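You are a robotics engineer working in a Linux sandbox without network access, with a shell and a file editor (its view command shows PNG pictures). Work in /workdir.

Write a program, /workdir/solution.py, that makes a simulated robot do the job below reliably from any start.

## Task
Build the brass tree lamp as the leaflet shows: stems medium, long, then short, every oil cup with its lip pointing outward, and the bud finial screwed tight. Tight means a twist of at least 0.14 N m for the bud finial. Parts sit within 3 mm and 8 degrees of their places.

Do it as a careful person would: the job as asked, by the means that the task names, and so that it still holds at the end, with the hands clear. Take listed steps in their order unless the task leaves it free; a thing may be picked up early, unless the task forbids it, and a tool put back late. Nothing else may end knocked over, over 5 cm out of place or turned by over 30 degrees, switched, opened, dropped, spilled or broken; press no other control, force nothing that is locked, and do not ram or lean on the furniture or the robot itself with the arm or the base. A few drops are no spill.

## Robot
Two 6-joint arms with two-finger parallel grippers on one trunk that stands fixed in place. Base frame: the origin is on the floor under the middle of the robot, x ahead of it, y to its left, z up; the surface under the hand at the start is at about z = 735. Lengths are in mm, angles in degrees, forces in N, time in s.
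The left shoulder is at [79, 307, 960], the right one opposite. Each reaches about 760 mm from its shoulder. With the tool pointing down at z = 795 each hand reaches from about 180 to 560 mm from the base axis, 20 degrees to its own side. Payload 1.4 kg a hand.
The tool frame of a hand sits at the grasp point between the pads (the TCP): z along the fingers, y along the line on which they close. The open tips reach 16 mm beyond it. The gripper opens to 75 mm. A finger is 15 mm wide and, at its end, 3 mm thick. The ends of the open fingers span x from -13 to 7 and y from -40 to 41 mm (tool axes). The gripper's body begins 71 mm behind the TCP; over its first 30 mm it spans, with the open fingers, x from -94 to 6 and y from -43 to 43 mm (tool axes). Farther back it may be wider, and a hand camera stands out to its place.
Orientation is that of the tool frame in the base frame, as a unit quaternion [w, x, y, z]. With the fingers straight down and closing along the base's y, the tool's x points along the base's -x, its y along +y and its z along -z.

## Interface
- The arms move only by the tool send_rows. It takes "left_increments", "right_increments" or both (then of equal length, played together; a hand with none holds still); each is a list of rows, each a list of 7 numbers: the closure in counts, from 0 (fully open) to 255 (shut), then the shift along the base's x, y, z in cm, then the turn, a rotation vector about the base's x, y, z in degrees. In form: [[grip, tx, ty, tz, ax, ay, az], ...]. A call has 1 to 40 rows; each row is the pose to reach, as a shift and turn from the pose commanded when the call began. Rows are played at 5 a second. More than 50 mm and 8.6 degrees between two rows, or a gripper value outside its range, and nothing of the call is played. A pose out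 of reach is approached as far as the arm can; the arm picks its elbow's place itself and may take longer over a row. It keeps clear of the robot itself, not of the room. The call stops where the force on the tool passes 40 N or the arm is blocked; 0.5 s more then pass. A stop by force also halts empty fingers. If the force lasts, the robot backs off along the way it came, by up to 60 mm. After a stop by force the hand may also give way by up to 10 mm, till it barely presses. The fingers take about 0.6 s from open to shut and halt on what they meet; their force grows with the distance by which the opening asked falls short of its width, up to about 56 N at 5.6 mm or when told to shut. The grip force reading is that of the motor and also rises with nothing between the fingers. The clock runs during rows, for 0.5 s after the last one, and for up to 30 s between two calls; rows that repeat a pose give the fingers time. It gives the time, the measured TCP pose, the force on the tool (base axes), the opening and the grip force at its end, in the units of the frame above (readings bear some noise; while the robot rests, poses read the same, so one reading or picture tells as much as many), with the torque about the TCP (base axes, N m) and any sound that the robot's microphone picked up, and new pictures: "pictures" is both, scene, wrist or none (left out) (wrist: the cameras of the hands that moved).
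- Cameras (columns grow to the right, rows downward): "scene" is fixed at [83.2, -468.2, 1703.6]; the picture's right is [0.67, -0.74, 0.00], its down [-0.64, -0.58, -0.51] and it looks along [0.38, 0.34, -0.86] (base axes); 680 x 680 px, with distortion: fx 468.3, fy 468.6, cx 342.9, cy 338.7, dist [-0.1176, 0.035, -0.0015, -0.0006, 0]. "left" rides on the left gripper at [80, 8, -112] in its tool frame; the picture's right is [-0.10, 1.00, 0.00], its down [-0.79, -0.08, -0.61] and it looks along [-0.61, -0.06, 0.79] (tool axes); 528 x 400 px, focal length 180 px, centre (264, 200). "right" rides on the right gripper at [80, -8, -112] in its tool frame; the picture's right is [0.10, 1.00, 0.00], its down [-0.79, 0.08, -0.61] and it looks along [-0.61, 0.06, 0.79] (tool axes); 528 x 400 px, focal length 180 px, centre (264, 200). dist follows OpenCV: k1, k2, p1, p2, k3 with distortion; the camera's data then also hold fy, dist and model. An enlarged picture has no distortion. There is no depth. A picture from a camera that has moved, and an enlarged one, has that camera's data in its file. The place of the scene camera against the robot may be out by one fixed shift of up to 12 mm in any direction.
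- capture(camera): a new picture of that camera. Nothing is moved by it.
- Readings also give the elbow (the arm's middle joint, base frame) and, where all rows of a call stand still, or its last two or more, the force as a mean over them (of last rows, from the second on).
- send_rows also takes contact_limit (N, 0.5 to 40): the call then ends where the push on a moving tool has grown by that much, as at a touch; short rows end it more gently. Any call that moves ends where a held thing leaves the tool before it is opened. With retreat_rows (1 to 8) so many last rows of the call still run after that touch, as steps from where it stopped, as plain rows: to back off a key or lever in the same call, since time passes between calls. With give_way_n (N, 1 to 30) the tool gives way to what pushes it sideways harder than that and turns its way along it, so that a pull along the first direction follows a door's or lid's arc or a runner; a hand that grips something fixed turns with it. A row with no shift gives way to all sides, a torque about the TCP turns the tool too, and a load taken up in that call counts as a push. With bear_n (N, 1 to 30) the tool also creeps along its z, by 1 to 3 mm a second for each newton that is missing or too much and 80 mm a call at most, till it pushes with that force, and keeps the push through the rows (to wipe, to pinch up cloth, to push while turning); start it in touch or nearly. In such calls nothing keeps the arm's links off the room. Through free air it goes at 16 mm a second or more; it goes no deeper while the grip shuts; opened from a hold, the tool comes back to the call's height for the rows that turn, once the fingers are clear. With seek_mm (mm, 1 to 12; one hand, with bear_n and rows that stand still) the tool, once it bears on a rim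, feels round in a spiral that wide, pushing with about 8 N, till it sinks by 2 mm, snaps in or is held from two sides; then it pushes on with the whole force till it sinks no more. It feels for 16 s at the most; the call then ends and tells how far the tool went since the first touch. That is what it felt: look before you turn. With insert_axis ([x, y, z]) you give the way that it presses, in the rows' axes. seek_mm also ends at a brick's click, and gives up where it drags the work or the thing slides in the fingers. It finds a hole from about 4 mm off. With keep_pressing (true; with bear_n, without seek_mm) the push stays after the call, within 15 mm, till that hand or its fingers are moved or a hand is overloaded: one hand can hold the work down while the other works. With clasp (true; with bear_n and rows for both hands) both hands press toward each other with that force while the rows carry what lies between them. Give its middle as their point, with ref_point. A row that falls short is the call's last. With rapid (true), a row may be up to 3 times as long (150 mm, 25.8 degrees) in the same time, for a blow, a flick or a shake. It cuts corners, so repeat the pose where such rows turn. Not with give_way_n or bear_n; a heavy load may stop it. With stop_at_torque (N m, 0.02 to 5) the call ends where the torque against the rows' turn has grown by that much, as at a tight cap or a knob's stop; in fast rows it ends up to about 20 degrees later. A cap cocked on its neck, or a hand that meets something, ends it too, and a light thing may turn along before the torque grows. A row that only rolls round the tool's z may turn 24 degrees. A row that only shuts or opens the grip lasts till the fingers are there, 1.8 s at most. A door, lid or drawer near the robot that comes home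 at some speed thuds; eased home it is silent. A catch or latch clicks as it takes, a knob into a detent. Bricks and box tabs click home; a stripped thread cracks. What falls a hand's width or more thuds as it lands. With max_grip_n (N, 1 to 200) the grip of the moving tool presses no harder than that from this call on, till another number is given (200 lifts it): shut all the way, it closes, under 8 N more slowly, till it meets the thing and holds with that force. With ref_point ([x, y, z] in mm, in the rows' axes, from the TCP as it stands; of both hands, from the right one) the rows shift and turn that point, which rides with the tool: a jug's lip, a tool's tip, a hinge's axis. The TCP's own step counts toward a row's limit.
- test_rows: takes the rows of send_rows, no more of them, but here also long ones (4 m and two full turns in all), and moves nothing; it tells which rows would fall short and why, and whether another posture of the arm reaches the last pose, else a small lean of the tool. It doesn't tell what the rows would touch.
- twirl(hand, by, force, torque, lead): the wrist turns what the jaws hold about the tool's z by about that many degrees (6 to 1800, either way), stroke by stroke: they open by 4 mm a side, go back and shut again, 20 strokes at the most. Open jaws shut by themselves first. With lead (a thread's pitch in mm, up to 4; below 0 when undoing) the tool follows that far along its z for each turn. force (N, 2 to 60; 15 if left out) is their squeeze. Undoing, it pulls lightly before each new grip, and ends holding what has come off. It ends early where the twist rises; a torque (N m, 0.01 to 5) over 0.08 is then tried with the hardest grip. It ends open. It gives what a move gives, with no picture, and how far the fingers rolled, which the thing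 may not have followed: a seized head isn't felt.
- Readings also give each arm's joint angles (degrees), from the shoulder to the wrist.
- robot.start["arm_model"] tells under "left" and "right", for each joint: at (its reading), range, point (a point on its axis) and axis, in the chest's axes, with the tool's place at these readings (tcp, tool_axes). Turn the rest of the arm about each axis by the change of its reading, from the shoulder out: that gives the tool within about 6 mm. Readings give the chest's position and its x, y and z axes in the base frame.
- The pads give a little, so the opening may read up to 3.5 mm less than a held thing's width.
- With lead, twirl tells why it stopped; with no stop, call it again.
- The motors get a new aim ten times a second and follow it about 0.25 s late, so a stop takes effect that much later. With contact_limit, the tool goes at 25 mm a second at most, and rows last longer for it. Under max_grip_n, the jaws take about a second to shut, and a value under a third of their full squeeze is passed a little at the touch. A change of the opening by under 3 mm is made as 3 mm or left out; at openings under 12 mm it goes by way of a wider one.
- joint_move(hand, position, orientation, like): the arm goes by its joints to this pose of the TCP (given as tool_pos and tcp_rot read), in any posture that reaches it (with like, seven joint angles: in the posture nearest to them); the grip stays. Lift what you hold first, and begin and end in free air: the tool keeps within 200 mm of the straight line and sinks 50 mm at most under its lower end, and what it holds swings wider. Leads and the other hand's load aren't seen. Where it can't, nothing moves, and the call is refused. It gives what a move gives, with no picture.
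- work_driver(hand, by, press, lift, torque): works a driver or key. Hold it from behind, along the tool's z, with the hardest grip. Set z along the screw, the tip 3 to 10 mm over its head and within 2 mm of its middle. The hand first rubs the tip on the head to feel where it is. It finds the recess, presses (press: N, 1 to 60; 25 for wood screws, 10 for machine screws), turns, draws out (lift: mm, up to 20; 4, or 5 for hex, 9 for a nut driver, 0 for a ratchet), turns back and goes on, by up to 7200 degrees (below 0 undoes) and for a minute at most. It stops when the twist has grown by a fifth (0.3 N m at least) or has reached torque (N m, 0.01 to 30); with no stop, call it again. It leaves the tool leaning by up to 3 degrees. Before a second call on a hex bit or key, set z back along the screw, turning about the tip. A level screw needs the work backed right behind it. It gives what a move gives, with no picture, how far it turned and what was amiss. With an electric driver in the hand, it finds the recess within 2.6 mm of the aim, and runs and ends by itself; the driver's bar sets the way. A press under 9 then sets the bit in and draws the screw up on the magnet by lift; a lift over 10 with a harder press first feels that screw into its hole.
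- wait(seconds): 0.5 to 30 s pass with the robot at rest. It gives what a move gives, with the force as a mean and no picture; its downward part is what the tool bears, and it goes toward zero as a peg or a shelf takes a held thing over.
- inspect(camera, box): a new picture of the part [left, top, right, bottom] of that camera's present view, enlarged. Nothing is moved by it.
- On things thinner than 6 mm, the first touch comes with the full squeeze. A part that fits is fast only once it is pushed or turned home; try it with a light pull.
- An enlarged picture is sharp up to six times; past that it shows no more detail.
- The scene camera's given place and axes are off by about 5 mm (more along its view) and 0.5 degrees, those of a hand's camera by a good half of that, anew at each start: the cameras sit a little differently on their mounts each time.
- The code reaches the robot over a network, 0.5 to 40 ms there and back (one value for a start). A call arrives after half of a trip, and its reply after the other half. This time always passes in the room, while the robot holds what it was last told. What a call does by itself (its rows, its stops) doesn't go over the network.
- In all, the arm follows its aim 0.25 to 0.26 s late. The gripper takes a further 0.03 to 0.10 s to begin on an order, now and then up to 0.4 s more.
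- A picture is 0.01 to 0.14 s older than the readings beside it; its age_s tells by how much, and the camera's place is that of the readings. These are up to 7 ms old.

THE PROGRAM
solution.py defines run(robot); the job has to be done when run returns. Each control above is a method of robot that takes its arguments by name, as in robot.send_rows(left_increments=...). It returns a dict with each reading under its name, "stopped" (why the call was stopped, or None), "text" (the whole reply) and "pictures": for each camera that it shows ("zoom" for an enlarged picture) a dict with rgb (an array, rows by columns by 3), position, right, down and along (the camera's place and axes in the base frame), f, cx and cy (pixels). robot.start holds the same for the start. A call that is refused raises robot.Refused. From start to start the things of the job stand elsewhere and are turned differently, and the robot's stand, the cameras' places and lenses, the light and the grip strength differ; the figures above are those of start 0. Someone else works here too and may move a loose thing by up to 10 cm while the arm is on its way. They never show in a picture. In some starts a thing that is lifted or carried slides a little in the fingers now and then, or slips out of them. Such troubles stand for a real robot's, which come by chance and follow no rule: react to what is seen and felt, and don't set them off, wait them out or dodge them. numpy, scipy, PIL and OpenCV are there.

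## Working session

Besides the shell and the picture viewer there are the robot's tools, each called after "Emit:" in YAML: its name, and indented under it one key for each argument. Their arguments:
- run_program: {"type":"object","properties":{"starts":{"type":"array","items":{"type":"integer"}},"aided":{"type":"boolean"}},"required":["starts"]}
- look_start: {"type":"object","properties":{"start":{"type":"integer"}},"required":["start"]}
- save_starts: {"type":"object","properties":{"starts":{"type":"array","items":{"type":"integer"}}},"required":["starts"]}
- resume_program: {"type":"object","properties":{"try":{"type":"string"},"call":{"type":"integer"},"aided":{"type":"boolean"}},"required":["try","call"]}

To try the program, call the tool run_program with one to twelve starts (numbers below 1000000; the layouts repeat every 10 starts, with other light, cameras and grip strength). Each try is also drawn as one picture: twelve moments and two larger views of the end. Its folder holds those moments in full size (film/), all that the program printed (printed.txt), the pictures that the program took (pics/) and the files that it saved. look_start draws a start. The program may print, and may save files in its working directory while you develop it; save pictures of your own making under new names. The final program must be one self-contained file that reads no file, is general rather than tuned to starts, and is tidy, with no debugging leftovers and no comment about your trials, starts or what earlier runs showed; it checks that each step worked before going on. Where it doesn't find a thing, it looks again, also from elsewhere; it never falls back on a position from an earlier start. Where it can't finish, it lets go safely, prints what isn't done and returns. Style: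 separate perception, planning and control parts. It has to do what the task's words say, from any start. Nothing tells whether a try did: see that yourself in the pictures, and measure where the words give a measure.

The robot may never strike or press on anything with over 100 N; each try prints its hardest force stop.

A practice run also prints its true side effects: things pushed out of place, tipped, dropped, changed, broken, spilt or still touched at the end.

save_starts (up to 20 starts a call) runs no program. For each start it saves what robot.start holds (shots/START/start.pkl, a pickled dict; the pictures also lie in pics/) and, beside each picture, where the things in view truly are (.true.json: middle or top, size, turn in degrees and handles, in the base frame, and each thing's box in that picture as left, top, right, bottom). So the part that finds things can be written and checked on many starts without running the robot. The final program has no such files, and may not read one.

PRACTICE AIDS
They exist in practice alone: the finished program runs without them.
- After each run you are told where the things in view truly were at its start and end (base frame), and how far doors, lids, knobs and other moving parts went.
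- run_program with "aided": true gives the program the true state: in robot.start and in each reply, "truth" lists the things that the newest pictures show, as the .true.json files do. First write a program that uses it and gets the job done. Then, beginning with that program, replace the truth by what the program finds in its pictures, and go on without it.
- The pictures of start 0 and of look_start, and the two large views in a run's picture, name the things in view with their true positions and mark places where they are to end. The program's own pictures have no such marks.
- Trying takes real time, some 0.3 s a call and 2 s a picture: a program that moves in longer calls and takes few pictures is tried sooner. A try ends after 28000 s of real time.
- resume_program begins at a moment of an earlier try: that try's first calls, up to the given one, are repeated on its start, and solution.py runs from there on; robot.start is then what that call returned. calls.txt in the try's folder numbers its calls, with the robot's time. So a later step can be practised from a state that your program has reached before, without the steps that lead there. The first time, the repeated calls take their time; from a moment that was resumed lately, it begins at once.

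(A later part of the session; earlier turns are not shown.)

```bash
cd /workdir; cat dev/src/a_geometry.py dev/src/b_models.py
```

```text
"""Builds the brass tree lamp.

The arm nearer to the lamp foot (the builder) fits every part. The other arm (the helper)
brings the parts that the builder cannot reach and lends its camera as a side view.
Lengths are in mm, angles in degrees; a pose is a 4 x 4 matrix in the base frame.
"""
import copy
import functools
import heapq
import itertools

import cv2
import numpy as np
from scipy.optimize import least_squares, linear_sum_assignment
from scipy.spatial import ConvexHull
from scipy.spatial.distance import cdist
from scipy.spatial.transform import Rotation

cv2.setNumThreads(1)

# ======================================================================================
# Geometry
# ======================================================================================

UP = np.array([0.0, 0.0, 1.0])


def shift(x, y=None, z=None):
    """Pose of a pure shift, given as one vector or three numbers (arrays give many poses)."""
    vector = np.asarray(x, float) if y is None else np.stack(np.broadcast_arrays(x, y, z), -1)
    pose = np.tile(np.eye(4), vector.shape[:-1] + (1, 1))
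    pose[..., :3, 3] = vector
    return pose


def turn(axis, angle):
    """Pose of a pure turn about "x", "y" or "z" (an array of angles gives many poses)."""
    i, j = {"x": (1, 2), "y": (2, 0), "z": (0, 1)}[axis]
    angle = np.radians(angle)
    pose = np.tile(np.eye(4), np.shape(angle) + (1, 1))
    pose[..., i, i] = pose[..., j, j] = np.cos(angle)
    pose[..., j, i] = np.sin(angle)
    pose[..., i, j] = -np.sin(angle)
    return pose


def make_pose(rotation, position):
    pose = shift(position)
    pose[:3, :3] = rotation
    return pose


def invert(pose):
    return np.linalg.inv(pose)


def apply(pose, points):
    return points @ np.swapaxes(pose[..., :3, :3], -1, -2) + pose[..., None, :3, 3]


def nudge(pose, twist):
    """The pose turned about its own origin by twist[:3] and shifted by twist[3:]."""
    rotation = Rotation.from_rotvec(twist[:3], degrees=True).as_matrix()
    return make_pose(rotation @ pose[:3, :3], pose[:3, 3] + twist[3:])


def twist_between(start, end):
    """The twist that nudges start onto end."""
    rotation = Rotation.from_matrix(end[..., :3, :3] @ np.swapaxes(start[..., :3, :3], -1, -2))
    return np.concatenate([rotation.as_rotvec(degrees=True), end[..., :3, 3] - start[..., :3, 3]], -1)


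def norm(vector):
    return np.linalg.norm(vector, axis=-1)


def wrap(angle, period=360.0):
    return (angle + period / 2) % period - period / 2


def bearing(vector):
    return np.degrees(np.arctan2(vector[..., 1], vector[..., 0]))


def heading(angle):
    return turn("z", angle)[..., :3, 0]


def angle_between(a, b):
    return np.degrees(np.arctan2(norm(np.cross(a, b)), np.sum(a * b, -1)))


def tilt_of(pose):
    return angle_between(pose[..., :3, 2], UP)


def aligned(pose, axis):
    """The pose turned the shortest way till its z lies along the axis."""
    normal = np.cross(pose[:3, 2], axis)
    angle = angle_between(pose[:3, 2], axis)
    return nudge(pose, np.r_[normal / max(norm(normal), 1e-9) * angle, 0, 0, 0])


def tool_attitude(azimuth, pitch):
    """Fingers leaning by pitch from straight down toward the azimuth, closing level."""
    return turn("z", azimuth) @ turn("y", 180.0 - np.asarray(pitch))


def ring(radius, height, count=48):
    return radius * heading(np.arange(count) * 360.0 / count) + height * UP


def box(xs, ys, zs):
    return np.array(list(itertools.product(xs, ys, zs)), float)


def lathe(profile, count=48):
    """Convex pieces of the solid that a (radius, height) profile sweeps round z."""
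    runs = [list(profile[:2])]
    for radius, height in profile[2:]:
        (r0, h0), (r1, h1) = runs[-1][-2:]
        if (r1 - r0) * (height - h1) < (h1 - h0) * (radius - r1):
            runs.append([(r1, h1)])
        runs[-1].append((radius, height))
    return [np.vstack([ring(r, h, count) for r, h in run]) for run in runs]


def strip(stations, low, high):
    """Flat convex piece along x, from (x, half width) stations."""
    return np.vstack([box([x], [-half, half], [low, high]) for x, half in stations])


def thinned(points, spacing):
    return points[np.unique(np.round(points / spacing), axis=0, return_index=True)[1]]


def clustered(points, cell=24.0, size=40):
    """The points in compact groups of equal size, as one array."""
    labels = np.unique(np.floor(points / cell), axis=0, return_inverse=True)[1].ravel()
    groups = [points[labels == label] for label in np.unique(labels)]
    return np.array([np.resize(group[i:i + size], (size, 3))
                     for group in groups for i in range(0, len(group), size)]).reshape(-1, size, 3)


class Convex:
    """A convex solid, for distances, lines of sight and points spread over its surface."""

    def __init__(self, corners):
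        self.corners = corners
        self.hull = ConvexHull(corners)
        self.planes = thinned(self.hull.equations, np.array([0.01, 0.01, 0.01, 0.1]))

    def distance(self, points):
        """A lower bound of the distance from outside; negative inside."""
        heights = self.planes[:, :3] @ points.reshape(-1, 3).T + self.planes[:, 3:]
        return heights.max(0).reshape(points.shape[:-1])

    def hides(self, origin, points, margin=0.0):
        """Which of the points have the solid between them and the origin."""
        rate = (points - origin) @ self.planes[:, :3].T
        room = margin - self.planes[:, 3] - self.planes[:, :3] @ origin
        reach = room / np.where(np.abs(rate) < 1e-9, 1e-9, rate)
        enters = np.where(rate < 0, reach, 0).max(1)
        leaves = np.where(rate >= 0, reach, 1).min(1)
        return enters < np.minimum(leaves, 1)

    def surface(self, spacing):
        points = []
        for a, b, c in self.corners[self.hull.simplices]:
            count = int(max(norm(a - b), norm(b - c), norm(c - a)) / spacing) + 2
            u, v = np.triu_indices(count)
            points.append(a + np.outer(count - 1 - v, b - a) / (count - 1) + np.outer(u, c - a) / (count - 1))
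        return thinned(np.vstack([self.corners] + points), spacing)


class Shell:
    """The convex solids of one rigid thing, with a few points on their surfaces."""

    def __init__(self, pieces):
        self.solids = [Convex(piece) for piece in pieces]
        self.points = thinned(np.vstack([solid.surface(35.0) for solid in self.solids]), 1.0)
        self.middle = (self.points.max(0) + self.points.min(0)) / 2
        self.radius = norm(self.points - self.middle).max()


# ======================================================================================
# Models of the kit and of the robot
# ======================================================================================

TABLE_Z = 735.0
BOARD_Z = 747.0
WORK_BOARD = (230.0, 390.0)
PARTS_BOARD = (230.0, 350.0)
PEGS = [(85, 160), (85, -30), (85, -95), (85, -160)]
COLLAR_HEIGHT = 39.0
ROD_HEIGHT = 233.0
SOCKET_FLOOR = 3.0
SOCKET_RIM = 11.0


class Kind:
    """One kind of part. Its frame has the origin in the middle of its underside, z up.

    core: the round convex pieces that the fingers may touch; extras: those they may not.
    folds: its symmetry about z (0 for round). tilts: the ways in which it comes to rest.
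    """

    def __init__(self, name, core, grip_height, grip_width, tilts, extras=(), folds=0,
                 reversible=False, reach=0.0):
        self.name, self.core, self.pieces, self.tilts = name, core, core + list(extras), tilts
        self.grip_height, self.grip_width = grip_height, grip_width
        self.folds, self.reversible, self.reach = folds, reversible, reach
        self.corners = np.vstack(self.pieces)
        self.height = self.corners[:, 2].max()
        self.middle = np.array([0.0, 0.0, self.height / 2])
        self.radius = norm(self.corners - self.middle).max()
        self.flip = shift(self.middle) @ turn("y", 180.0) @ shift(-self.middle)
        self.points = self._surface(self.pieces)
        self.clusters = clustered(self.points)
        self.shell = Shell([piece[::6] if len(piece) >= 96 else piece for piece in self.pieces])
        self.extra_clusters = clustered(self._surface(extras)) if extras else self.clusters[:0]

    def equals(self, pose):
        """The poses in which the part looks the same as in this one."""
        poses = pose @ turn("z", np.arange(0, 360, 360 / self.folds if self.folds else 5.0))
        return np.concatenate([poses, poses @ self.flip]) if self.reversible else poses

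    @staticmethod
    def _surface(pieces):
        coarse = [Convex(piece[::3] if len(piece) >= 96 else piece) for piece in pieces]
        return thinned(np.vstack([solid.surface(5.0) for solid in coarse]), 5.0)


def stem_kind(name, height, half_profile):
    half = [(13.4, 0), (14.3, 1.2), (12.9, 4), (11.6, 4.5)] + half_profile
    profile = half + [(r, height - h) for r, h in half[-2::-1]]
    return Kind(name, lathe(profile), height / 2, 2 * half[-1][0], (0, 90), reversible=True)


def crown_kind(name, arms, reach):
    hub = lathe([(13.5, 0), (13.5, 21.3), (14.6, 22.4), (13.5, 24)])
    socket = lathe([(15.5, 0), (15.5, SOCKET_RIM)])[0] + [reach, 0, 0]
    arm = strip([(12, 3.8), (reach / 2, 6.1), (reach - 13, 3.2)], 0.8, 5.6)
    extras = [apply(turn("z", k * 360.0 / arms), piece) for k in range(arms) for piece in (arm, socket)]
    return Kind(name, hub, 19.0, 27.0, (0,), extras, folds=arms, reach=reach)


MEDIUM = stem_kind("medium stem", 44, [(12.8, 9), (15.4, 13), (17.5, 17), (18.4, 19.8), (18.6, 22)])
LONG = stem_kind("long stem", 60, [(12.6, 12), (13.9, 18), (15.2, 24), (15.7, 30)])
SHORT = stem_kind("short stem", 28, [(12.6, 7.5), (14.5, 10), (15.9, 12), (16.3, 14)])
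LOWER_CROWN = crown_kind("four-armed crown", 4, 80.0)
UPPER_CROWN = crown_kind("three-armed crown", 3, 56.0)
CUP = Kind("oil cup",
           lathe([(9.9, 0), (10.9, 1), (10.9, 7.5), (17.8, 11.4), (21.2, 16.3), (21.2, 22.5), (21.8, 24)]),
           20.0, 41.0, (0, 53), [strip([(19, 8), (32.5, 1.3)], 20.6, 24)], folds=1)
FINIAL = Kind("bud finial",
              lathe([(13.2, 0), (13.9, 1.5), (13.2, 2.8), (13.2, 13), (13.9, 14.3), (13.2, 16), (8, 16.1),
                     (11.6, 21), (13.3, 27), (11.2, 34), (5.7, 43), (0.5, 52)]),
              16.0, 27.0, (0, 90, 120))
FOOT = Kind("lamp foot",
            lathe([(73, 0), (73, 4.4), (65, 9.4), (58, 15), (48, 18.5), (36, 22), (26, 27.5), (18, 34.5),
                   (20.5, 36.5), (20.5, COLLAR_HEIGHT), (3.8, COLLAR_HEIGHT + 0.01),
                   (3.8, ROD_HEIGHT - 1), (2.9, ROD_HEIGHT)], 96),
            0.0, 0.0, (0,))
STACK = [MEDIUM, LOWER_CROWN, LONG, UPPER_CROWN, SHORT, FINIAL]
KIT = [CUP] * 7 + STACK
CROWN_YAW = {LOWER_CROWN: 45.0, UPPER_CROWN: 0.0}

MAX_OPENING = 75.0
UPPER_ARM, FOREARM, WRIST_LINK, FOREARM_BEND = 264.0, 252.24, 74.0, 13.76
WRIST_TO_TCP = np.array([44.0, 0.0, 166.3])
JOINT_LOW = np.array([-140.0, -88.0, 22.0, -88.0, -88.0, -118.0])
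JOINT_HIGH = np.array([140.0, 118.0, 172.0, 88.0, 88.0, 118.0])


FINGER_SECTIONS = [box((-4, 6.3), (0, 2.6), [15.2]), box((-13.4, 6.2), (0, 4.6), [6]),
                   box((-27, 6.4), (0.7, 6.7), [-9.2]), box((-56.4, 6.4), (3.6, 17), [-35]),
                   box((-80, 6.4), (3.6, 25), [-52]), box((-94, 6.4), (3.6, 25), [-64])]
FINGER_PIECES = [np.vstack(FINGER_SECTIONS[first:last]) for first, last in ((0, 3), (2, 4), (3, 6))]
HAND_PIECES = [box((-94, 8), (-44, 44), (-95, -64)),
               np.vstack([ring(32, z, 8) + [-44, 0, 0] for z in (-90, -200)]),
               box((-92, -70), (-22, 22), (-112, -90))]
CAMERA_PIECES = [box((-15, 80), (-6, 6), (-130, -118)),
                 np.vstack([box([x], (-22, 22), [z]) for x, z in ((76, -122), (92, -103), (107, -118), (91, -137))])]
FINGER, HAND, CAMERA = Shell(FINGER_PIECES), Shell(HAND_PIECES), Shell(CAMERA_PIECES)
WRIST = Shell([box((-105, 35), (-40, 40), (-45, 39)), box((-43, 43), (-43, 43), (-117, -40))])
LOWER_ARM = Shell([box((-56, 42), (-44, 44), (-FOREARM, 0))])


def finger_poses(opening):
    """Both fingers in the tool frame; the second is the mirror image of the first."""
    return [np.diag([1.0, side, 1.0, 1.0]) @ shift(0.0, np.asarray(opening) / 2, 0.0) for side in (1, -1)]


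def hand_shells(tool, opening):
    return [(tool, HAND), (tool, CAMERA)] + [(tool @ finger, FINGER) for finger in finger_poses(opening)]


def link_poses(joints):
    """Poses of forearm, wrist and tool in the shoulder's frame."""
    q = np.moveaxis(np.asarray(joints, float), -1, 0)
    elbow = turn("z", q[0]) @ shift(20, 0, 0) @ turn("y", q[1]) @ shift(0, 0, UPPER_ARM)
    forearm = elbow @ turn("y", q[2] - FOREARM_BEND) @ shift(0, 0, FOREARM)
    wrist = forearm @ turn("y", q[3] + FOREARM_BEND) @ shift(0, 0, WRIST_LINK)
    return forearm, wrist, wrist @ turn("x", q[4]) @ turn("z", q[5]) @ shift(WRIST_TO_TCP)


def solve_joints(tool):
    """Elbow-up joints for tool poses in the shoulder's frame; NaN where out of reach."""
    wrist = tool[..., :3, 3] - tool[..., :3, :3] @ WRIST_TO_TCP
    yaw = bearing(wrist)
    axes = turn("z", -yaw) @ tool
    pitch = np.arctan2(axes[..., 0, 2], axes[..., 2, 2]) % (2 * np.pi)
    out = norm(wrist[..., :2]) - 20 - WRIST_LINK * np.sin(pitch)
    high = wrist[..., 2] - WRIST_LINK * np.cos(pitch)
    cosine = (out ** 2 + high ** 2 - UPPER_ARM ** 2 - FOREARM ** 2) / (2 * UPPER_ARM * FOREARM)
    bend = np.arccos(np.where(np.abs(cosine) <= 1, cosine, np.nan))
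    lean = np.arctan2(out, high) - np.arctan2(FOREARM * np.sin(bend), UPPER_ARM + FOREARM * cosine)
    elbow = bend + np.radians(FOREARM_BEND)
    rest = [lean, elbow, pitch - lean - elbow, -np.arcsin(axes[..., 1, 2].clip(-1, 1)),
            np.arctan2(axes[..., 1, 0], axes[..., 1, 1])]
    return np.stack([yaw, *np.degrees(rest)], -1)


class ArmModel:
    """Kinematics of one arm, with the errors that lie between its readings and the truth."""

    ERROR_SPREAD = np.array([0.6, 1.0, 2.0, 25, 25, 10] + [2.0] * 6 + [0.3] * 3 + [1.0] * 3)

    def __init__(self, shoulder, mount):
        self.shoulder, self.mount = shift(shoulder), mount
        self.sightings = []
        self.errors = np.zeros(18)
        self._use(self.errors)

    def _use(self, errors):
        self.base = nudge(self.shoulder, errors[:6])
        self.offsets = errors[6:12]
        self.flange = nudge(np.eye(4), errors[12:])

    def read_joints(self, read_pose):
        return solve_joints(invert(self.shoulder) @ read_pose)

    def read_pose(self, joints):
        return self.shoulder @ link_poses(joints)[2]

    def links(self, joints):
        forearm, wrist, tool = link_poses(joints + self.offsets)
        return self.base @ forearm, self.base @ wrist, self.base @ tool @ self.flange

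    def tool(self, joints):
        return self.links(joints)[2]

    def camera(self, joints):
        return self.tool(joints) @ self.mount

    def shells(self, joints, opening):
        forearm, wrist, tool = self.links(joints)
        return hand_shells(tool, opening) + [(wrist, WRIST), (forearm, LOWER_ARM)]

    def joints_for(self, tool):
        return solve_joints(invert(self.base) @ tool @ invert(self.flange)) - self.offsets

    @staticmethod
    def leeway(joints):
        """Degrees left to the nearest joint limit; negative where out of reach."""
        return np.nan_to_num(np.minimum(joints - JOINT_LOW, JOINT_HIGH - joints).min(-1), nan=-90.0)

    def learn(self, joints, camera, covariance):
        """Takes in one measured camera pose and fits the errors to all of them."""
        covariance = covariance + np.diag([0.12] * 3 + [0.7] * 3) ** 2
        self.sightings.append((joints, camera, np.linalg.cholesky(np.linalg.inv(covariance)).T))
        all_joints, cameras, weights = (np.array(column) for column in zip(*self.sightings))

        def misfit(scaled):
            self._use(scaled * self.ERROR_SPREAD)
            return np.r_[scaled, (weights @ twist_between(self.camera(all_joints), cameras)[..., None]).ravel()]

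        best = least_squares(misfit, self.errors / self.ERROR_SPREAD, loss="soft_l1", f_scale=3.0,
                             ftol=1e-3, max_nfev=20)
        self.errors = best.x * self.ERROR_SPREAD
        self._use(self.errors)
```

```bash
cd /workdir; cat dev/src/c_vision.py
```

```text
# ======================================================================================
# Perception: fitting outlines of known shapes to pictures
# ======================================================================================

FIXED = (0.0,) * 6


class Body:
    """Something with an uncertain pose. spread: its doubt in degrees about, and mm along, x, y, z."""

    def __init__(self, pieces, pose, spread=FIXED, colour="brass", kind=None):
        self.pieces, self.pose, self.spread = pieces, pose, spread
        self.colour, self.kind = colour, kind
        self.covariance = None
        self.match = 0.0

    @classmethod
    def of(cls, kind, pose, spread=FIXED):
        return cls(kind.pieces, pose, spread, kind=kind)

    @property
    def middle(self):
        return self.pose[:3, :3] @ self.kind.middle + self.pose[:3, 3]

    @property
    def points(self):
        return apply(self.pose, self.kind.points)


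def colour_map(rgb, colour):
    """How much each pixel looks like brass, like a green board or like the dark gripper."""
    r, g, b = np.moveaxis(cv2.GaussianBlur(rgb, (0, 0), 0.7).astype(np.float32), 2, 0)
    if colour == "green":
        return np.clip((g - (r + b) / 2) / (g + 8) / 0.2, -0.5, 1.5)
    if colour == "dark":
        return np.clip(2.6 - np.log(np.maximum(g, b) + 10) / 2, 0, 1) * 2
    yellow = np.clip(((np.minimum(1.15 * r, g) - b) / (g + 8) - 0.14) / 0.4, 0, 1)
    glare = np.clip((np.minimum(r, g + 10) - 205) / 40, 0, 1)
    return np.minimum(yellow + glare, 1)


class Picture:
    """A pinhole picture.

    eye: the Body that holds its camera's pose; screens: (pose, Shell) of the robot's parts that may
    hide things; ledges: the solids of the room that may.
    """

    def __init__(self, rgb, focal, centre, eye, screens=(), ledges=()):
        self.rgb, self.focal, self.centre = rgb, focal, np.asarray(centre, float)
        self.eye, self.ledges = eye, ledges
        self.screens = [(invert(pose) @ eye.pose, shell) for pose, shell in screens]
        self.size = np.array(rgb.shape[1::-1])
        self._maps = {}

    def loosened(self, doubt):
        """The same picture with a camera of its own, which a fit may shift by about that much."""
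        picture = copy.copy(self)
        picture.eye = Body([], self.eye.pose, (0, 0, 0) + (doubt,) * 3)
        return picture

    def map(self, colour):
        if colour not in self._maps:
            self._maps[colour] = colour_map(self.rgb, colour)
        return self._maps[colour]

    def local(self, points):
        return (points - self.eye.pose[:3, 3]) @ self.eye.pose[:3, :3]

    def project(self, points):
        local = self.local(points)
        return self.centre + self.focal * local[..., :2] / np.maximum(local[..., 2:], 1.0), local[..., 2]

    def on_plane(self, pixels, z):
        """Where the rays through the pixels meet the level plane at z."""
        pixels = np.asarray(pixels, float)
        rays = np.concatenate([(pixels - self.centre) / self.focal, np.ones_like(pixels[..., :1])], -1)
        rays, origin = rays @ self.eye.pose[:3, :3].T, self.eye.pose[:3, 3]
        return origin + rays * (z - origin[2]) / np.minimum(rays[..., 2:], -1e-3)

    def pixels_per_mm(self, point):
        return self.focal / max(self.local(point)[2], 20.0)

    def shows(self, points):
        pixels, depth = self.project(points)
        seen = (depth > 15) & ((pixels > 3) & (pixels < self.size - 4)).all(-1)
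        local = self.local(points)
        for camera, shell in self.screens:
            for solid in shell.solids:
                seen[seen] = ~solid.hides(camera[:3, 3], apply(camera, local[seen]), margin=0.8)
        for solid in self.ledges:
            seen[seen] = ~solid.hides(self.eye.pose[:3, 3], points[seen])
        return seen

    def clear_view(self, body, clutter):
        """The share of the part that is in view and apart from the clutter."""
        points = body.points[::4]
        return np.mean(self.shows(points) & (self.sample(self.mask(clutter), self.project(points)[0])[:, 0] == 0))

    def screened(self):
        """The mask of the pixels at the rim and of those that the robot itself may cover."""
        mask = self.mask([Body([solid.corners for solid in shell.solids], self.eye.pose @ invert(camera))
                          for camera, shell in self.screens])
        return cv2.rectangle(mask, (0, 0), tuple(int(side) - 1 for side in self.size), 1, 1)

    @staticmethod
    def sample(image, pixels):
        grid = pixels.astype(np.float32).reshape(len(pixels), -1, 2)
        return cv2.remap(image, grid, None, cv2.INTER_LINEAR, borderMode=cv2.BORDER_REPLICATE)

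    def hulls(self, body):
        """For each convex piece: the points, pixels and depths of its outline's corners."""
        for piece in body.pieces:
            points = apply(body.pose, piece)
            pixels, depth = self.project(points)
            if depth.min() > 10 and (pixels.max(0) > 0).all() and (pixels.min(0) < self.size).all():
                order = cv2.convexHull(pixels.astype(np.float32), returnPoints=False)[:, 0]
                yield points[order], pixels[order], depth[order]

    def mask(self, bodies):
        mask = np.zeros(self.rgb.shape[:2], np.uint8)
        for body in bodies:
            for _, pixels, _ in self.hulls(body):
                cv2.fillConvexPoly(mask, np.round(pixels * 16).astype(np.int32), 1, shift=4)
        return mask

    def outline(self, body, clutter=None, step=3.0):
        """Points, pixels and outward normals along the visible outline, where it is clear of the clutter mask."""
        rows = [np.zeros((0, 7))]
        mask = np.zeros(self.rgb.shape[:2], np.uint8) if clutter is None else clutter.copy()
        for points, pixels, depth in self.hulls(body):
            cv2.fillConvexPoly(mask, np.round(pixels * 16).astype(np.int32), 1, shift=4)
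            sides = np.roll(pixels, -1, 0) - pixels
            lengths = norm(sides) + 1e-9
            ends = np.cumsum(lengths)
            along = np.arange(step / 2, ends[-1], step)
            i = np.searchsorted(ends, along)
            j = (i + 1) % len(pixels)
            share = 1 - (ends[i] - along) / lengths[i]
            blend = (share * depth[i] / (share * depth[i] + (1 - share) * depth[j]))[:, None]
            rows.append(np.hstack([points[i] * (1 - blend) + points[j] * blend,
                                   pixels[i] + share[:, None] * sides[i],
                                   sides[i][:, ::-1] * [1, -1] / lengths[i, None]]))
        rows = np.vstack(rows)
        rows = rows[((rows[:, 3:5] > 3) & (rows[:, 3:5] < self.size - 4)).all(1)]
        u, v = np.round(rows[:, 3:5] + 2 * rows[:, 5:]).astype(int).T
        rows = rows[mask[v, u] == 0]
        rows = rows[self.shows(rows[:, :3])]
        return rows[:, :3], rows[:, 3:5], rows[:, 5:]

    def edge_offsets(self, colour, pixels, normals, reach):
        """How far along each normal the colour ends, and how clear that edge is (0 to 1)."""
        steps = np.arange(-int(reach) - 2, int(reach) + 3)
        profile = self.sample(self.map(colour), pixels[:, None] + steps[:, None] * normals[:, None])
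        drop = profile[:, :-4] - profile[:, 4:]
        best = np.argmax(drop * (1 - 0.6 * (steps[2:-2] / (reach + 1)) ** 2), 1)
        clarity = np.clip((drop[np.arange(len(best)), best] - 0.12) / 0.3, 0, 1)
        offsets = steps[2:-2][best].astype(float)
        half = 1.5 if self.focal < 250 else 2.0
        for _ in range(2):
            steps = offsets[:, None] + np.linspace(half, -half, 7)
            light = (self.sample(self.rgb, pixels[:, None] + steps[..., None] * normals[:, None]) / 16.0) ** 2
            contrast = np.maximum.accumulate(norm(light - light[:, :1]), 1)
            offsets += (((contrast.sum(1) / (contrast[:, -1] + 1) - 0.5) / 6 - 0.5) * 2 * half).clip(-0.7, 0.7)
        return offsets, clarity


def edge_equations(picture, body, clutter, reach):
    """Measured edge offsets of a body, with their rates of change under twists of body and camera."""
    points, pixels, normals = picture.outline(body, clutter)
    if len(points) == 0:
        return None
    offsets, clarity = picture.edge_offsets(body.colour, pixels, normals, reach)
    rate = np.c_[picture.focal * normals, -((pixels - picture.centre) * normals).sum(1)]
    rate = rate / picture.local(points)[:, 2:] @ picture.eye.pose[:3, :3].T
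    rates = [np.c_[np.radians(np.cross(points - item.pose[:3, 3], rate)), rate] for item in (body, picture.eye)]
    return offsets, clarity, rates[0], -rates[1]


def fit(pictures, bodies, reaches, clutter=()):
    """Moves the bodies and cameras, within their spreads, till the outlines lie on the edges.

    reaches: how far to look for edges in each round, in pixels. Each body's match becomes
    the share of its visible outline that then lies on an edge.
    """
    items = list(dict.fromkeys([*bodies, *(picture.eye for picture in pictures)]))
    slots = {item: slice(6 * i, 6 * i + 6) for i, item in enumerate(items)}
    priors = [item.pose for item in items]
    stiffness = np.maximum(np.concatenate([item.spread for item in items]), 1e-3) ** -2.0
    still = {picture: picture.mask(clutter) for picture in pictures}
    for body in bodies:
        body.match = 0.0
    for reach in reaches:
        blocks = []
        for picture, (index, body) in itertools.product(pictures, enumerate(bodies)):
            others = [other for other in bodies if other is not body and other.colour == "brass"]
            found = edge_equations(picture, body, still[picture] | picture.mask(others), reach)
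            if found is not None:
                rates = np.zeros((len(found[0]), len(stiffness)))
                rates[:, slots[body]], rates[:, slots[picture.eye]] = found[2:]
                blocks.append((found[0], found[1], rates, np.full(len(rates), index)))
        if not blocks:
            return
        offsets, clarity, rates, owners = (np.concatenate(column) for column in zip(*blocks))
        drift = np.concatenate([twist_between(prior, item.pose) for prior, item in zip(priors, items)])
        scale, change = max(0.7, reach / 4), np.zeros(len(stiffness))
        for _ in range(5):
            weights = clarity / (scale ** 2 + (offsets - rates @ change) ** 2) / 4
            information = rates.T @ (rates * weights[:, None]) + np.diag(stiffness)
            change = np.linalg.solve(information, rates.T @ (weights * offsets) - stiffness * drift)
        for item in items:
            item.pose = nudge(item.pose, change[slots[item]])
    on_edge = (clarity > 0.3) * np.clip(2.2 - np.abs(offsets - rates @ change), 0, 1)
    covariance = np.linalg.inv(information)
    for item in items:
        item.covariance = covariance[slots[item], slots[item]]
    for index, body in enumerate(bodies):
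        body.match = on_edge[owners == index].sum() / (np.sum(owners == index) + 5)


def image_shift(picture, body, radius, clutter=()):
    """The shift across the view, up to radius mm, that best lays the body's outline on the picture's edges."""
    points, pixels, normals = picture.outline(body, picture.mask(clutter))
    if len(points) < 10:
        return np.zeros(3)
    scale = picture.pixels_per_mm(points.mean(0))
    step = max(1.0, radius * scale / 16)
    pixels, normals = pixels[::len(pixels) // 150 + 1], normals[::len(pixels) // 150 + 1]
    image = cv2.GaussianBlur(picture.map(body.colour), (0, 0), step * 0.6)
    shifts = box(np.arange(-16, 17), np.arange(-16, 17), [0])[:, :2] * step
    inner, outer = (picture.sample(image, shifts[:, None] + pixels + side * step * normals) for side in (-1, 1))
    score = (inner - outer).mean(1) * (1 - 0.25 * (norm(shifts) / (radius * scale + 1)) ** 2)
    return picture.eye.pose[:3, :2] @ shifts[np.argmax(score)] / scale


def best_turn(pictures, body, clutter=()):
    """The turn about its own axis that best lays the lip or the arms of a part on brass."""
    angles = wrap(np.arange(0, 360 / body.kind.folds, 5.0), 360 / body.kind.folds)
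    points = apply(body.pose @ turn("z", angles), body.kind.extra_clusters.reshape(-1, 3)[::3])
    score = -np.abs(angles) / 2000
    for picture in pictures:
        pixels = picture.project(points)[0]
        seen = picture.shows(points.reshape(-1, 3)).reshape(len(angles), -1)
        core = Body(body.kind.core, body.pose)
        seen &= picture.sample(picture.mask([core, *clutter]), pixels) == 0
        score = score + ((picture.sample(picture.map("brass"), pixels) - 0.3) * seen).mean(1)
    return turn("z", angles[np.argmax(score)])


def track(picture, body, radius, clutter=(), any_turn=False):
    """Fits one body that is known to within radius mm."""
    body.pose = shift(image_shift(picture, body, radius, clutter)) @ body.pose
    if any_turn and body.kind.folds:
        body.pose = body.pose @ best_turn([picture], body, clutter)
    fit([picture], [body], (12, 8, 6, 4, 3, 3), clutter)


def measured(picture, body, radius, spread, clutter=(), any_turn=False):
    """A copy of the part, fitted to the picture; it may lie up to radius mm from where it is thought to be."""
    copied = Body.of(body.kind, body.pose, spread)
    track(picture, copied, radius, clutter, any_turn)
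    copied.match *= min(1.0, brass_share([picture], copied) / 0.7)
    if not body.kind.folds:
        copied.pose = make_pose(aligned(body.pose, copied.pose[:3, 2])[:3, :3], copied.pose[:3, 3])
    return copied


def find_mount(picture, opening):
    """Fits the picture's camera, given in the tool frame, to the fingers that it shows."""
    tips, roots = (Body([apply(finger, piece) for finger in finger_poses(opening) for piece in pieces],
                        np.eye(4), colour="dark") for pieces in (FINGER_PIECES[:2], FINGER_PIECES[2:]))
    picture.eye.pose = shift(-image_shift(picture, tips, 9.0, [roots])) @ picture.eye.pose
    fit([picture], [tips], (12, 8, 6, 4, 3, 3), [roots])
    return tips.match


def board_body(size, pose, spread=FIXED):
    return Body([box((-size[0] / 2, size[0] / 2), (-size[1] / 2, size[1] / 2), [0])], pose, spread, "green")


def find_board(picture, size, near_y):
    """Looks for a green board of that size in the table's half round near_y; gives its rough pose."""
    cell = 4.0
    xs, ys = np.arange(150, 850, cell), np.arange(near_y - 450, near_y + 450, cell)
    ground = box(xs, ys, [BOARD_Z])
    pixels = picture.project(ground)[0].reshape(len(xs), len(ys), 2)
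    green = picture.sample(picture.map("green"), pixels)
    seen = picture.shows(ground).reshape(green.shape)
    brass = picture.sample(picture.map("brass"), pixels) > 0.6
    evidence = (np.clip((green - 0.6) * 4, -1, 1) * (seen & ~brass)).astype(np.float32)
    half = int(max(size) / 2 / cell) + 12
    offsets = box(np.arange(-half, half + 1), np.arange(-half, half + 1), [0]) * cell
    evidence = cv2.copyMakeBorder(evidence, half, half, half, half, cv2.BORDER_CONSTANT, value=0)
    best = (-np.inf,)
    for yaw in np.arange(-21, 22, 3.0):
        outside = (np.abs(apply(turn("z", -yaw), offsets)[:, :2]) - np.divide(size, 2)).max(1)
        template = np.select([outside < 0, outside < 25], [1, -1], 0).reshape(2 * half + 1, -1)
        _, score, _, (j, i) = cv2.minMaxLoc(cv2.matchTemplate(evidence, template.astype(np.float32), cv2.TM_CCORR))
        best = max(best, (score * cell ** 2 / np.prod(size), xs[i], ys[j], yaw))
    score, x, y, yaw = best
    return shift(x, y, BOARD_Z) @ turn("z", yaw) if score > 0.35 else None


def board_shift(picture, body, radius):
    """The level shift, up to radius mm, that best lays the lowest ring of a round body on brass."""
    steps = np.arange(-radius, radius + 1, 5.0)
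    shifts, size = box(steps, steps, [0]), body.kind.corners[:, 0].max()
    inner, outer = (picture.sample(picture.map("brass"), picture.project(
        shifts[:, None] + apply(body.pose, ring(size + gap, 5, 24)))[0]).mean(1) for gap in (-8, 8))
    return shifts[np.argmax(inner - outer)]


def resting_attitudes(kind, tilt):
    """The attitudes in which to look for a part that rests at this tilt."""
    for azimuth in np.arange(0, 180 if kind.reversible else 360, 22.5) if tilt else [0]:
        step = 45 if tilt else 7.5 if kind.reach else 15
        for roll in np.arange(0, 360 / kind.folds, step) if kind.folds else [0]:
            yield turn("z", azimuth) @ turn("y", tilt) @ turn("z", roll)


def resting_spread(pose):
    return (0.3, 0.3, 10, 8, 8, 0.8) if tilt_of(pose) < 5 else (10, 10, 10, 8, 8, 1.5)


class Blob:
    """A patch of brass pixels. unseen: the mask of the picture's pixels that tell nothing."""

    def __init__(self, picture, mask, unseen):
        self.picture, self.mask, self.unseen = picture, mask, unseen
        self.pixels = np.argwhere(mask)[:, ::-1]
        self.centre = self.pixels.mean(0)
        self.spot = picture.on_plane(self.centre, BOARD_Z + 8)
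        self.scale = picture.pixels_per_mm(self.spot)
        self.area = len(self.pixels) / self.scale ** 2
        self.cut = np.count_nonzero(cv2.dilate(mask, np.ones((7, 7), np.uint8)) & unseen) / np.sqrt(len(self.pixels))

    def covered(self, mask):
        return mask[self.pixels[:, 1], self.pixels[:, 0]].mean()

    def guesses(self, kind, tilt, support):
        """Poses in which such a part would look most like the blob, as (score, Body), the best first."""
        picture, zoom = self.picture, min(1.0, 0.9 / self.scale)
        half = int((kind.radius * 1.5 + 8) * self.scale * zoom)
        slack = int(np.ptp(self.pixels, axis=0).max() * zoom / 2)
        crop, size = np.c_[np.eye(2) * zoom, half + slack - self.centre * zoom], (2 * (half + slack),) * 2
        brass = cv2.warpAffine(self.mask.astype(np.float32), crop, size)
        seen = cv2.warpAffine(1 - 0.8 * self.unseen.astype(np.float32), crop, size, borderValue=0.2)
        canvas = Picture(np.zeros((2 * half, 2 * half), np.uint8), picture.focal * zoom,
                         (picture.centre - self.centre) * zoom + half, picture.eye)
        rim = np.ones((2 * int(4 * self.scale * zoom) + 1,) * 2, np.uint8)
        guesses, floor = [], support(self.spot)
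        for attitude in resting_attitudes(kind, tilt):
            middle = attitude[:3, :3] @ kind.middle
            height = middle[2] - (kind.corners @ attitude[2, :3]).min()
            body = Body.of(kind, shift(picture.on_plane(self.centre, floor + height) - middle) @ attitude, resting_spread(attitude))
            mask = canvas.mask([body])
            inside, whole, around = (cv2.matchTemplate(image, template.astype(np.float32), cv2.TM_CCORR) for image, template
                                     in ((brass, mask), (seen, mask), (brass, cv2.dilate(mask, rim) - mask)))
            _, score, _, place = cv2.minMaxLoc(inside / (whole + around + 0.15 * (brass.sum() - inside) + 1))
            pixel = self.centre + (np.array(place) - slack) / zoom
            height += support(picture.on_plane(pixel, BOARD_Z + height))
            body.pose = shift(picture.on_plane(pixel, height) - middle) @ attitude
            guesses.append((score, body))
        return sorted(guesses, key=lambda guess: -guess[0])


def brass_blobs(picture, unseen, explained, zone):
    """The blobs of a part's size that lie in the zone and that the explained bodies do not account for."""
    unseen = unseen | cv2.dilate(picture.mask(explained), np.ones((9, 9), np.uint8))
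    brass = cv2.morphologyEx((picture.map("brass") > 0.45).astype(np.uint8), cv2.MORPH_CLOSE, np.ones((5, 5), np.uint8))
    brass = cv2.morphologyEx(brass & (1 - unseen), cv2.MORPH_OPEN, np.ones((3, 3), np.uint8))
    count, labels, stats, _ = cv2.connectedComponentsWithStats(brass)
    blobs = [Blob(picture, (labels == label).astype(np.uint8), unseen)
             for label in range(1, count) if stats[label, cv2.CC_STAT_AREA] > 60]
    return [blob for blob in blobs if zone.distance(blob.spot) < 0 and 350 < blob.area < 14000
            and norm(blob.spot - picture.eye.pose[:3, 3]) < 500]


def brass_share(pictures, body):
    """The share of the body's visible bulk that looks like brass."""
    inner = body.middle + (body.points - body.middle) * (1.0 if body.kind.reach else 0.7)
    values = []
    for picture in pictures:
        points = inner[picture.shows(inner)]
        if len(points):
            values.extend(picture.sample(picture.map("brass"), picture.project(points)[0])[:, 0] > 0.4)
    return np.mean(values) if values else 0.0


def explain_blob(pictures, blob, kinds, known, support):
    """The parts that could explain a blob, fitted to all the pictures; the best match first."""
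    guesses = []
    for kind, tilt in [(kind, tilt) for kind in kinds for tilt in kind.tilts]:
        plain = max([score for score, _ in guesses], default=0)
        if blob.area > (1400 if kind.reach else 0) and not (kind.folds and tilt and plain > 0.93):
            guesses += blob.guesses(kind, tilt, support)[:(1, 2, 2, 5)[2 * bool(tilt) + bool(kind.folds)]]
    top = max([score for score, _ in guesses], default=0)
    bodies = [body for score, body in guesses if score > max(top - 0.2, 0.45)]
    for body in bodies:
        views = [picture.loosened(1.2) for picture in pictures if picture.shows(body.points[::8]).any()]
        fit(views, [body], (10, 6, 4), known)
        if body.kind is CUP:
            body.pose = body.pose @ best_turn(views, body, known)
        fit(views, [body], (4, 3, 2), known)
        body.match *= min(1.0, brass_share(views, body) / 0.8) * blob.covered(blob.picture.mask([body])) ** 0.15
        body.match -= 0.09 * (tilt_of(body.pose) > 12)
    return sorted((body for body in bodies if body.match > 0.45), key=lambda body: -body.match)


def find_parts(pictures, wanted, known, ignored, support, zone):
    """Finds loose parts.

    wanted: their kinds, one entry for each part; known: brass that is accounted for; ignored: Bodies whose
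    pixels do not count; support(point): the height of the surface there; zone: the Convex that parts lie in.
    """
    unseen = {picture: picture.mask(ignored) | picture.screened() for picture in pictures}
    findings = []
    for _ in range(2 * len(wanted) + 4):
        explained = known + [bodies[0] for bodies in findings]
        blobs = [blob for picture in pictures for blob in brass_blobs(picture, unseen[picture], explained, zone)]
        if not blobs:
            break
        blob = max(blobs, key=lambda blob: np.sqrt(blob.scale) * blob.area ** 0.3 / (1 + 2 * blob.cut))
        bodies = explain_blob(pictures, blob, list(dict.fromkeys(wanted)), explained, support)
        if bodies and all(norm(bodies[0].middle - other[0].middle) > 22 for other in findings):
            findings.append(bodies)
        else:
            unseen[blob.picture] |= blob.mask
    options = [[next((body for body in bodies if body.kind is kind), None) for kind in wanted] for bodies in findings]
    matches = np.array([[body.match if body else 0 for body in row] for row in options]).reshape(-1, len(wanted))
    return [options[i][j] for i, j in zip(*linear_sum_assignment(-matches ** 2)) if matches[i, j] > 0.5]
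```

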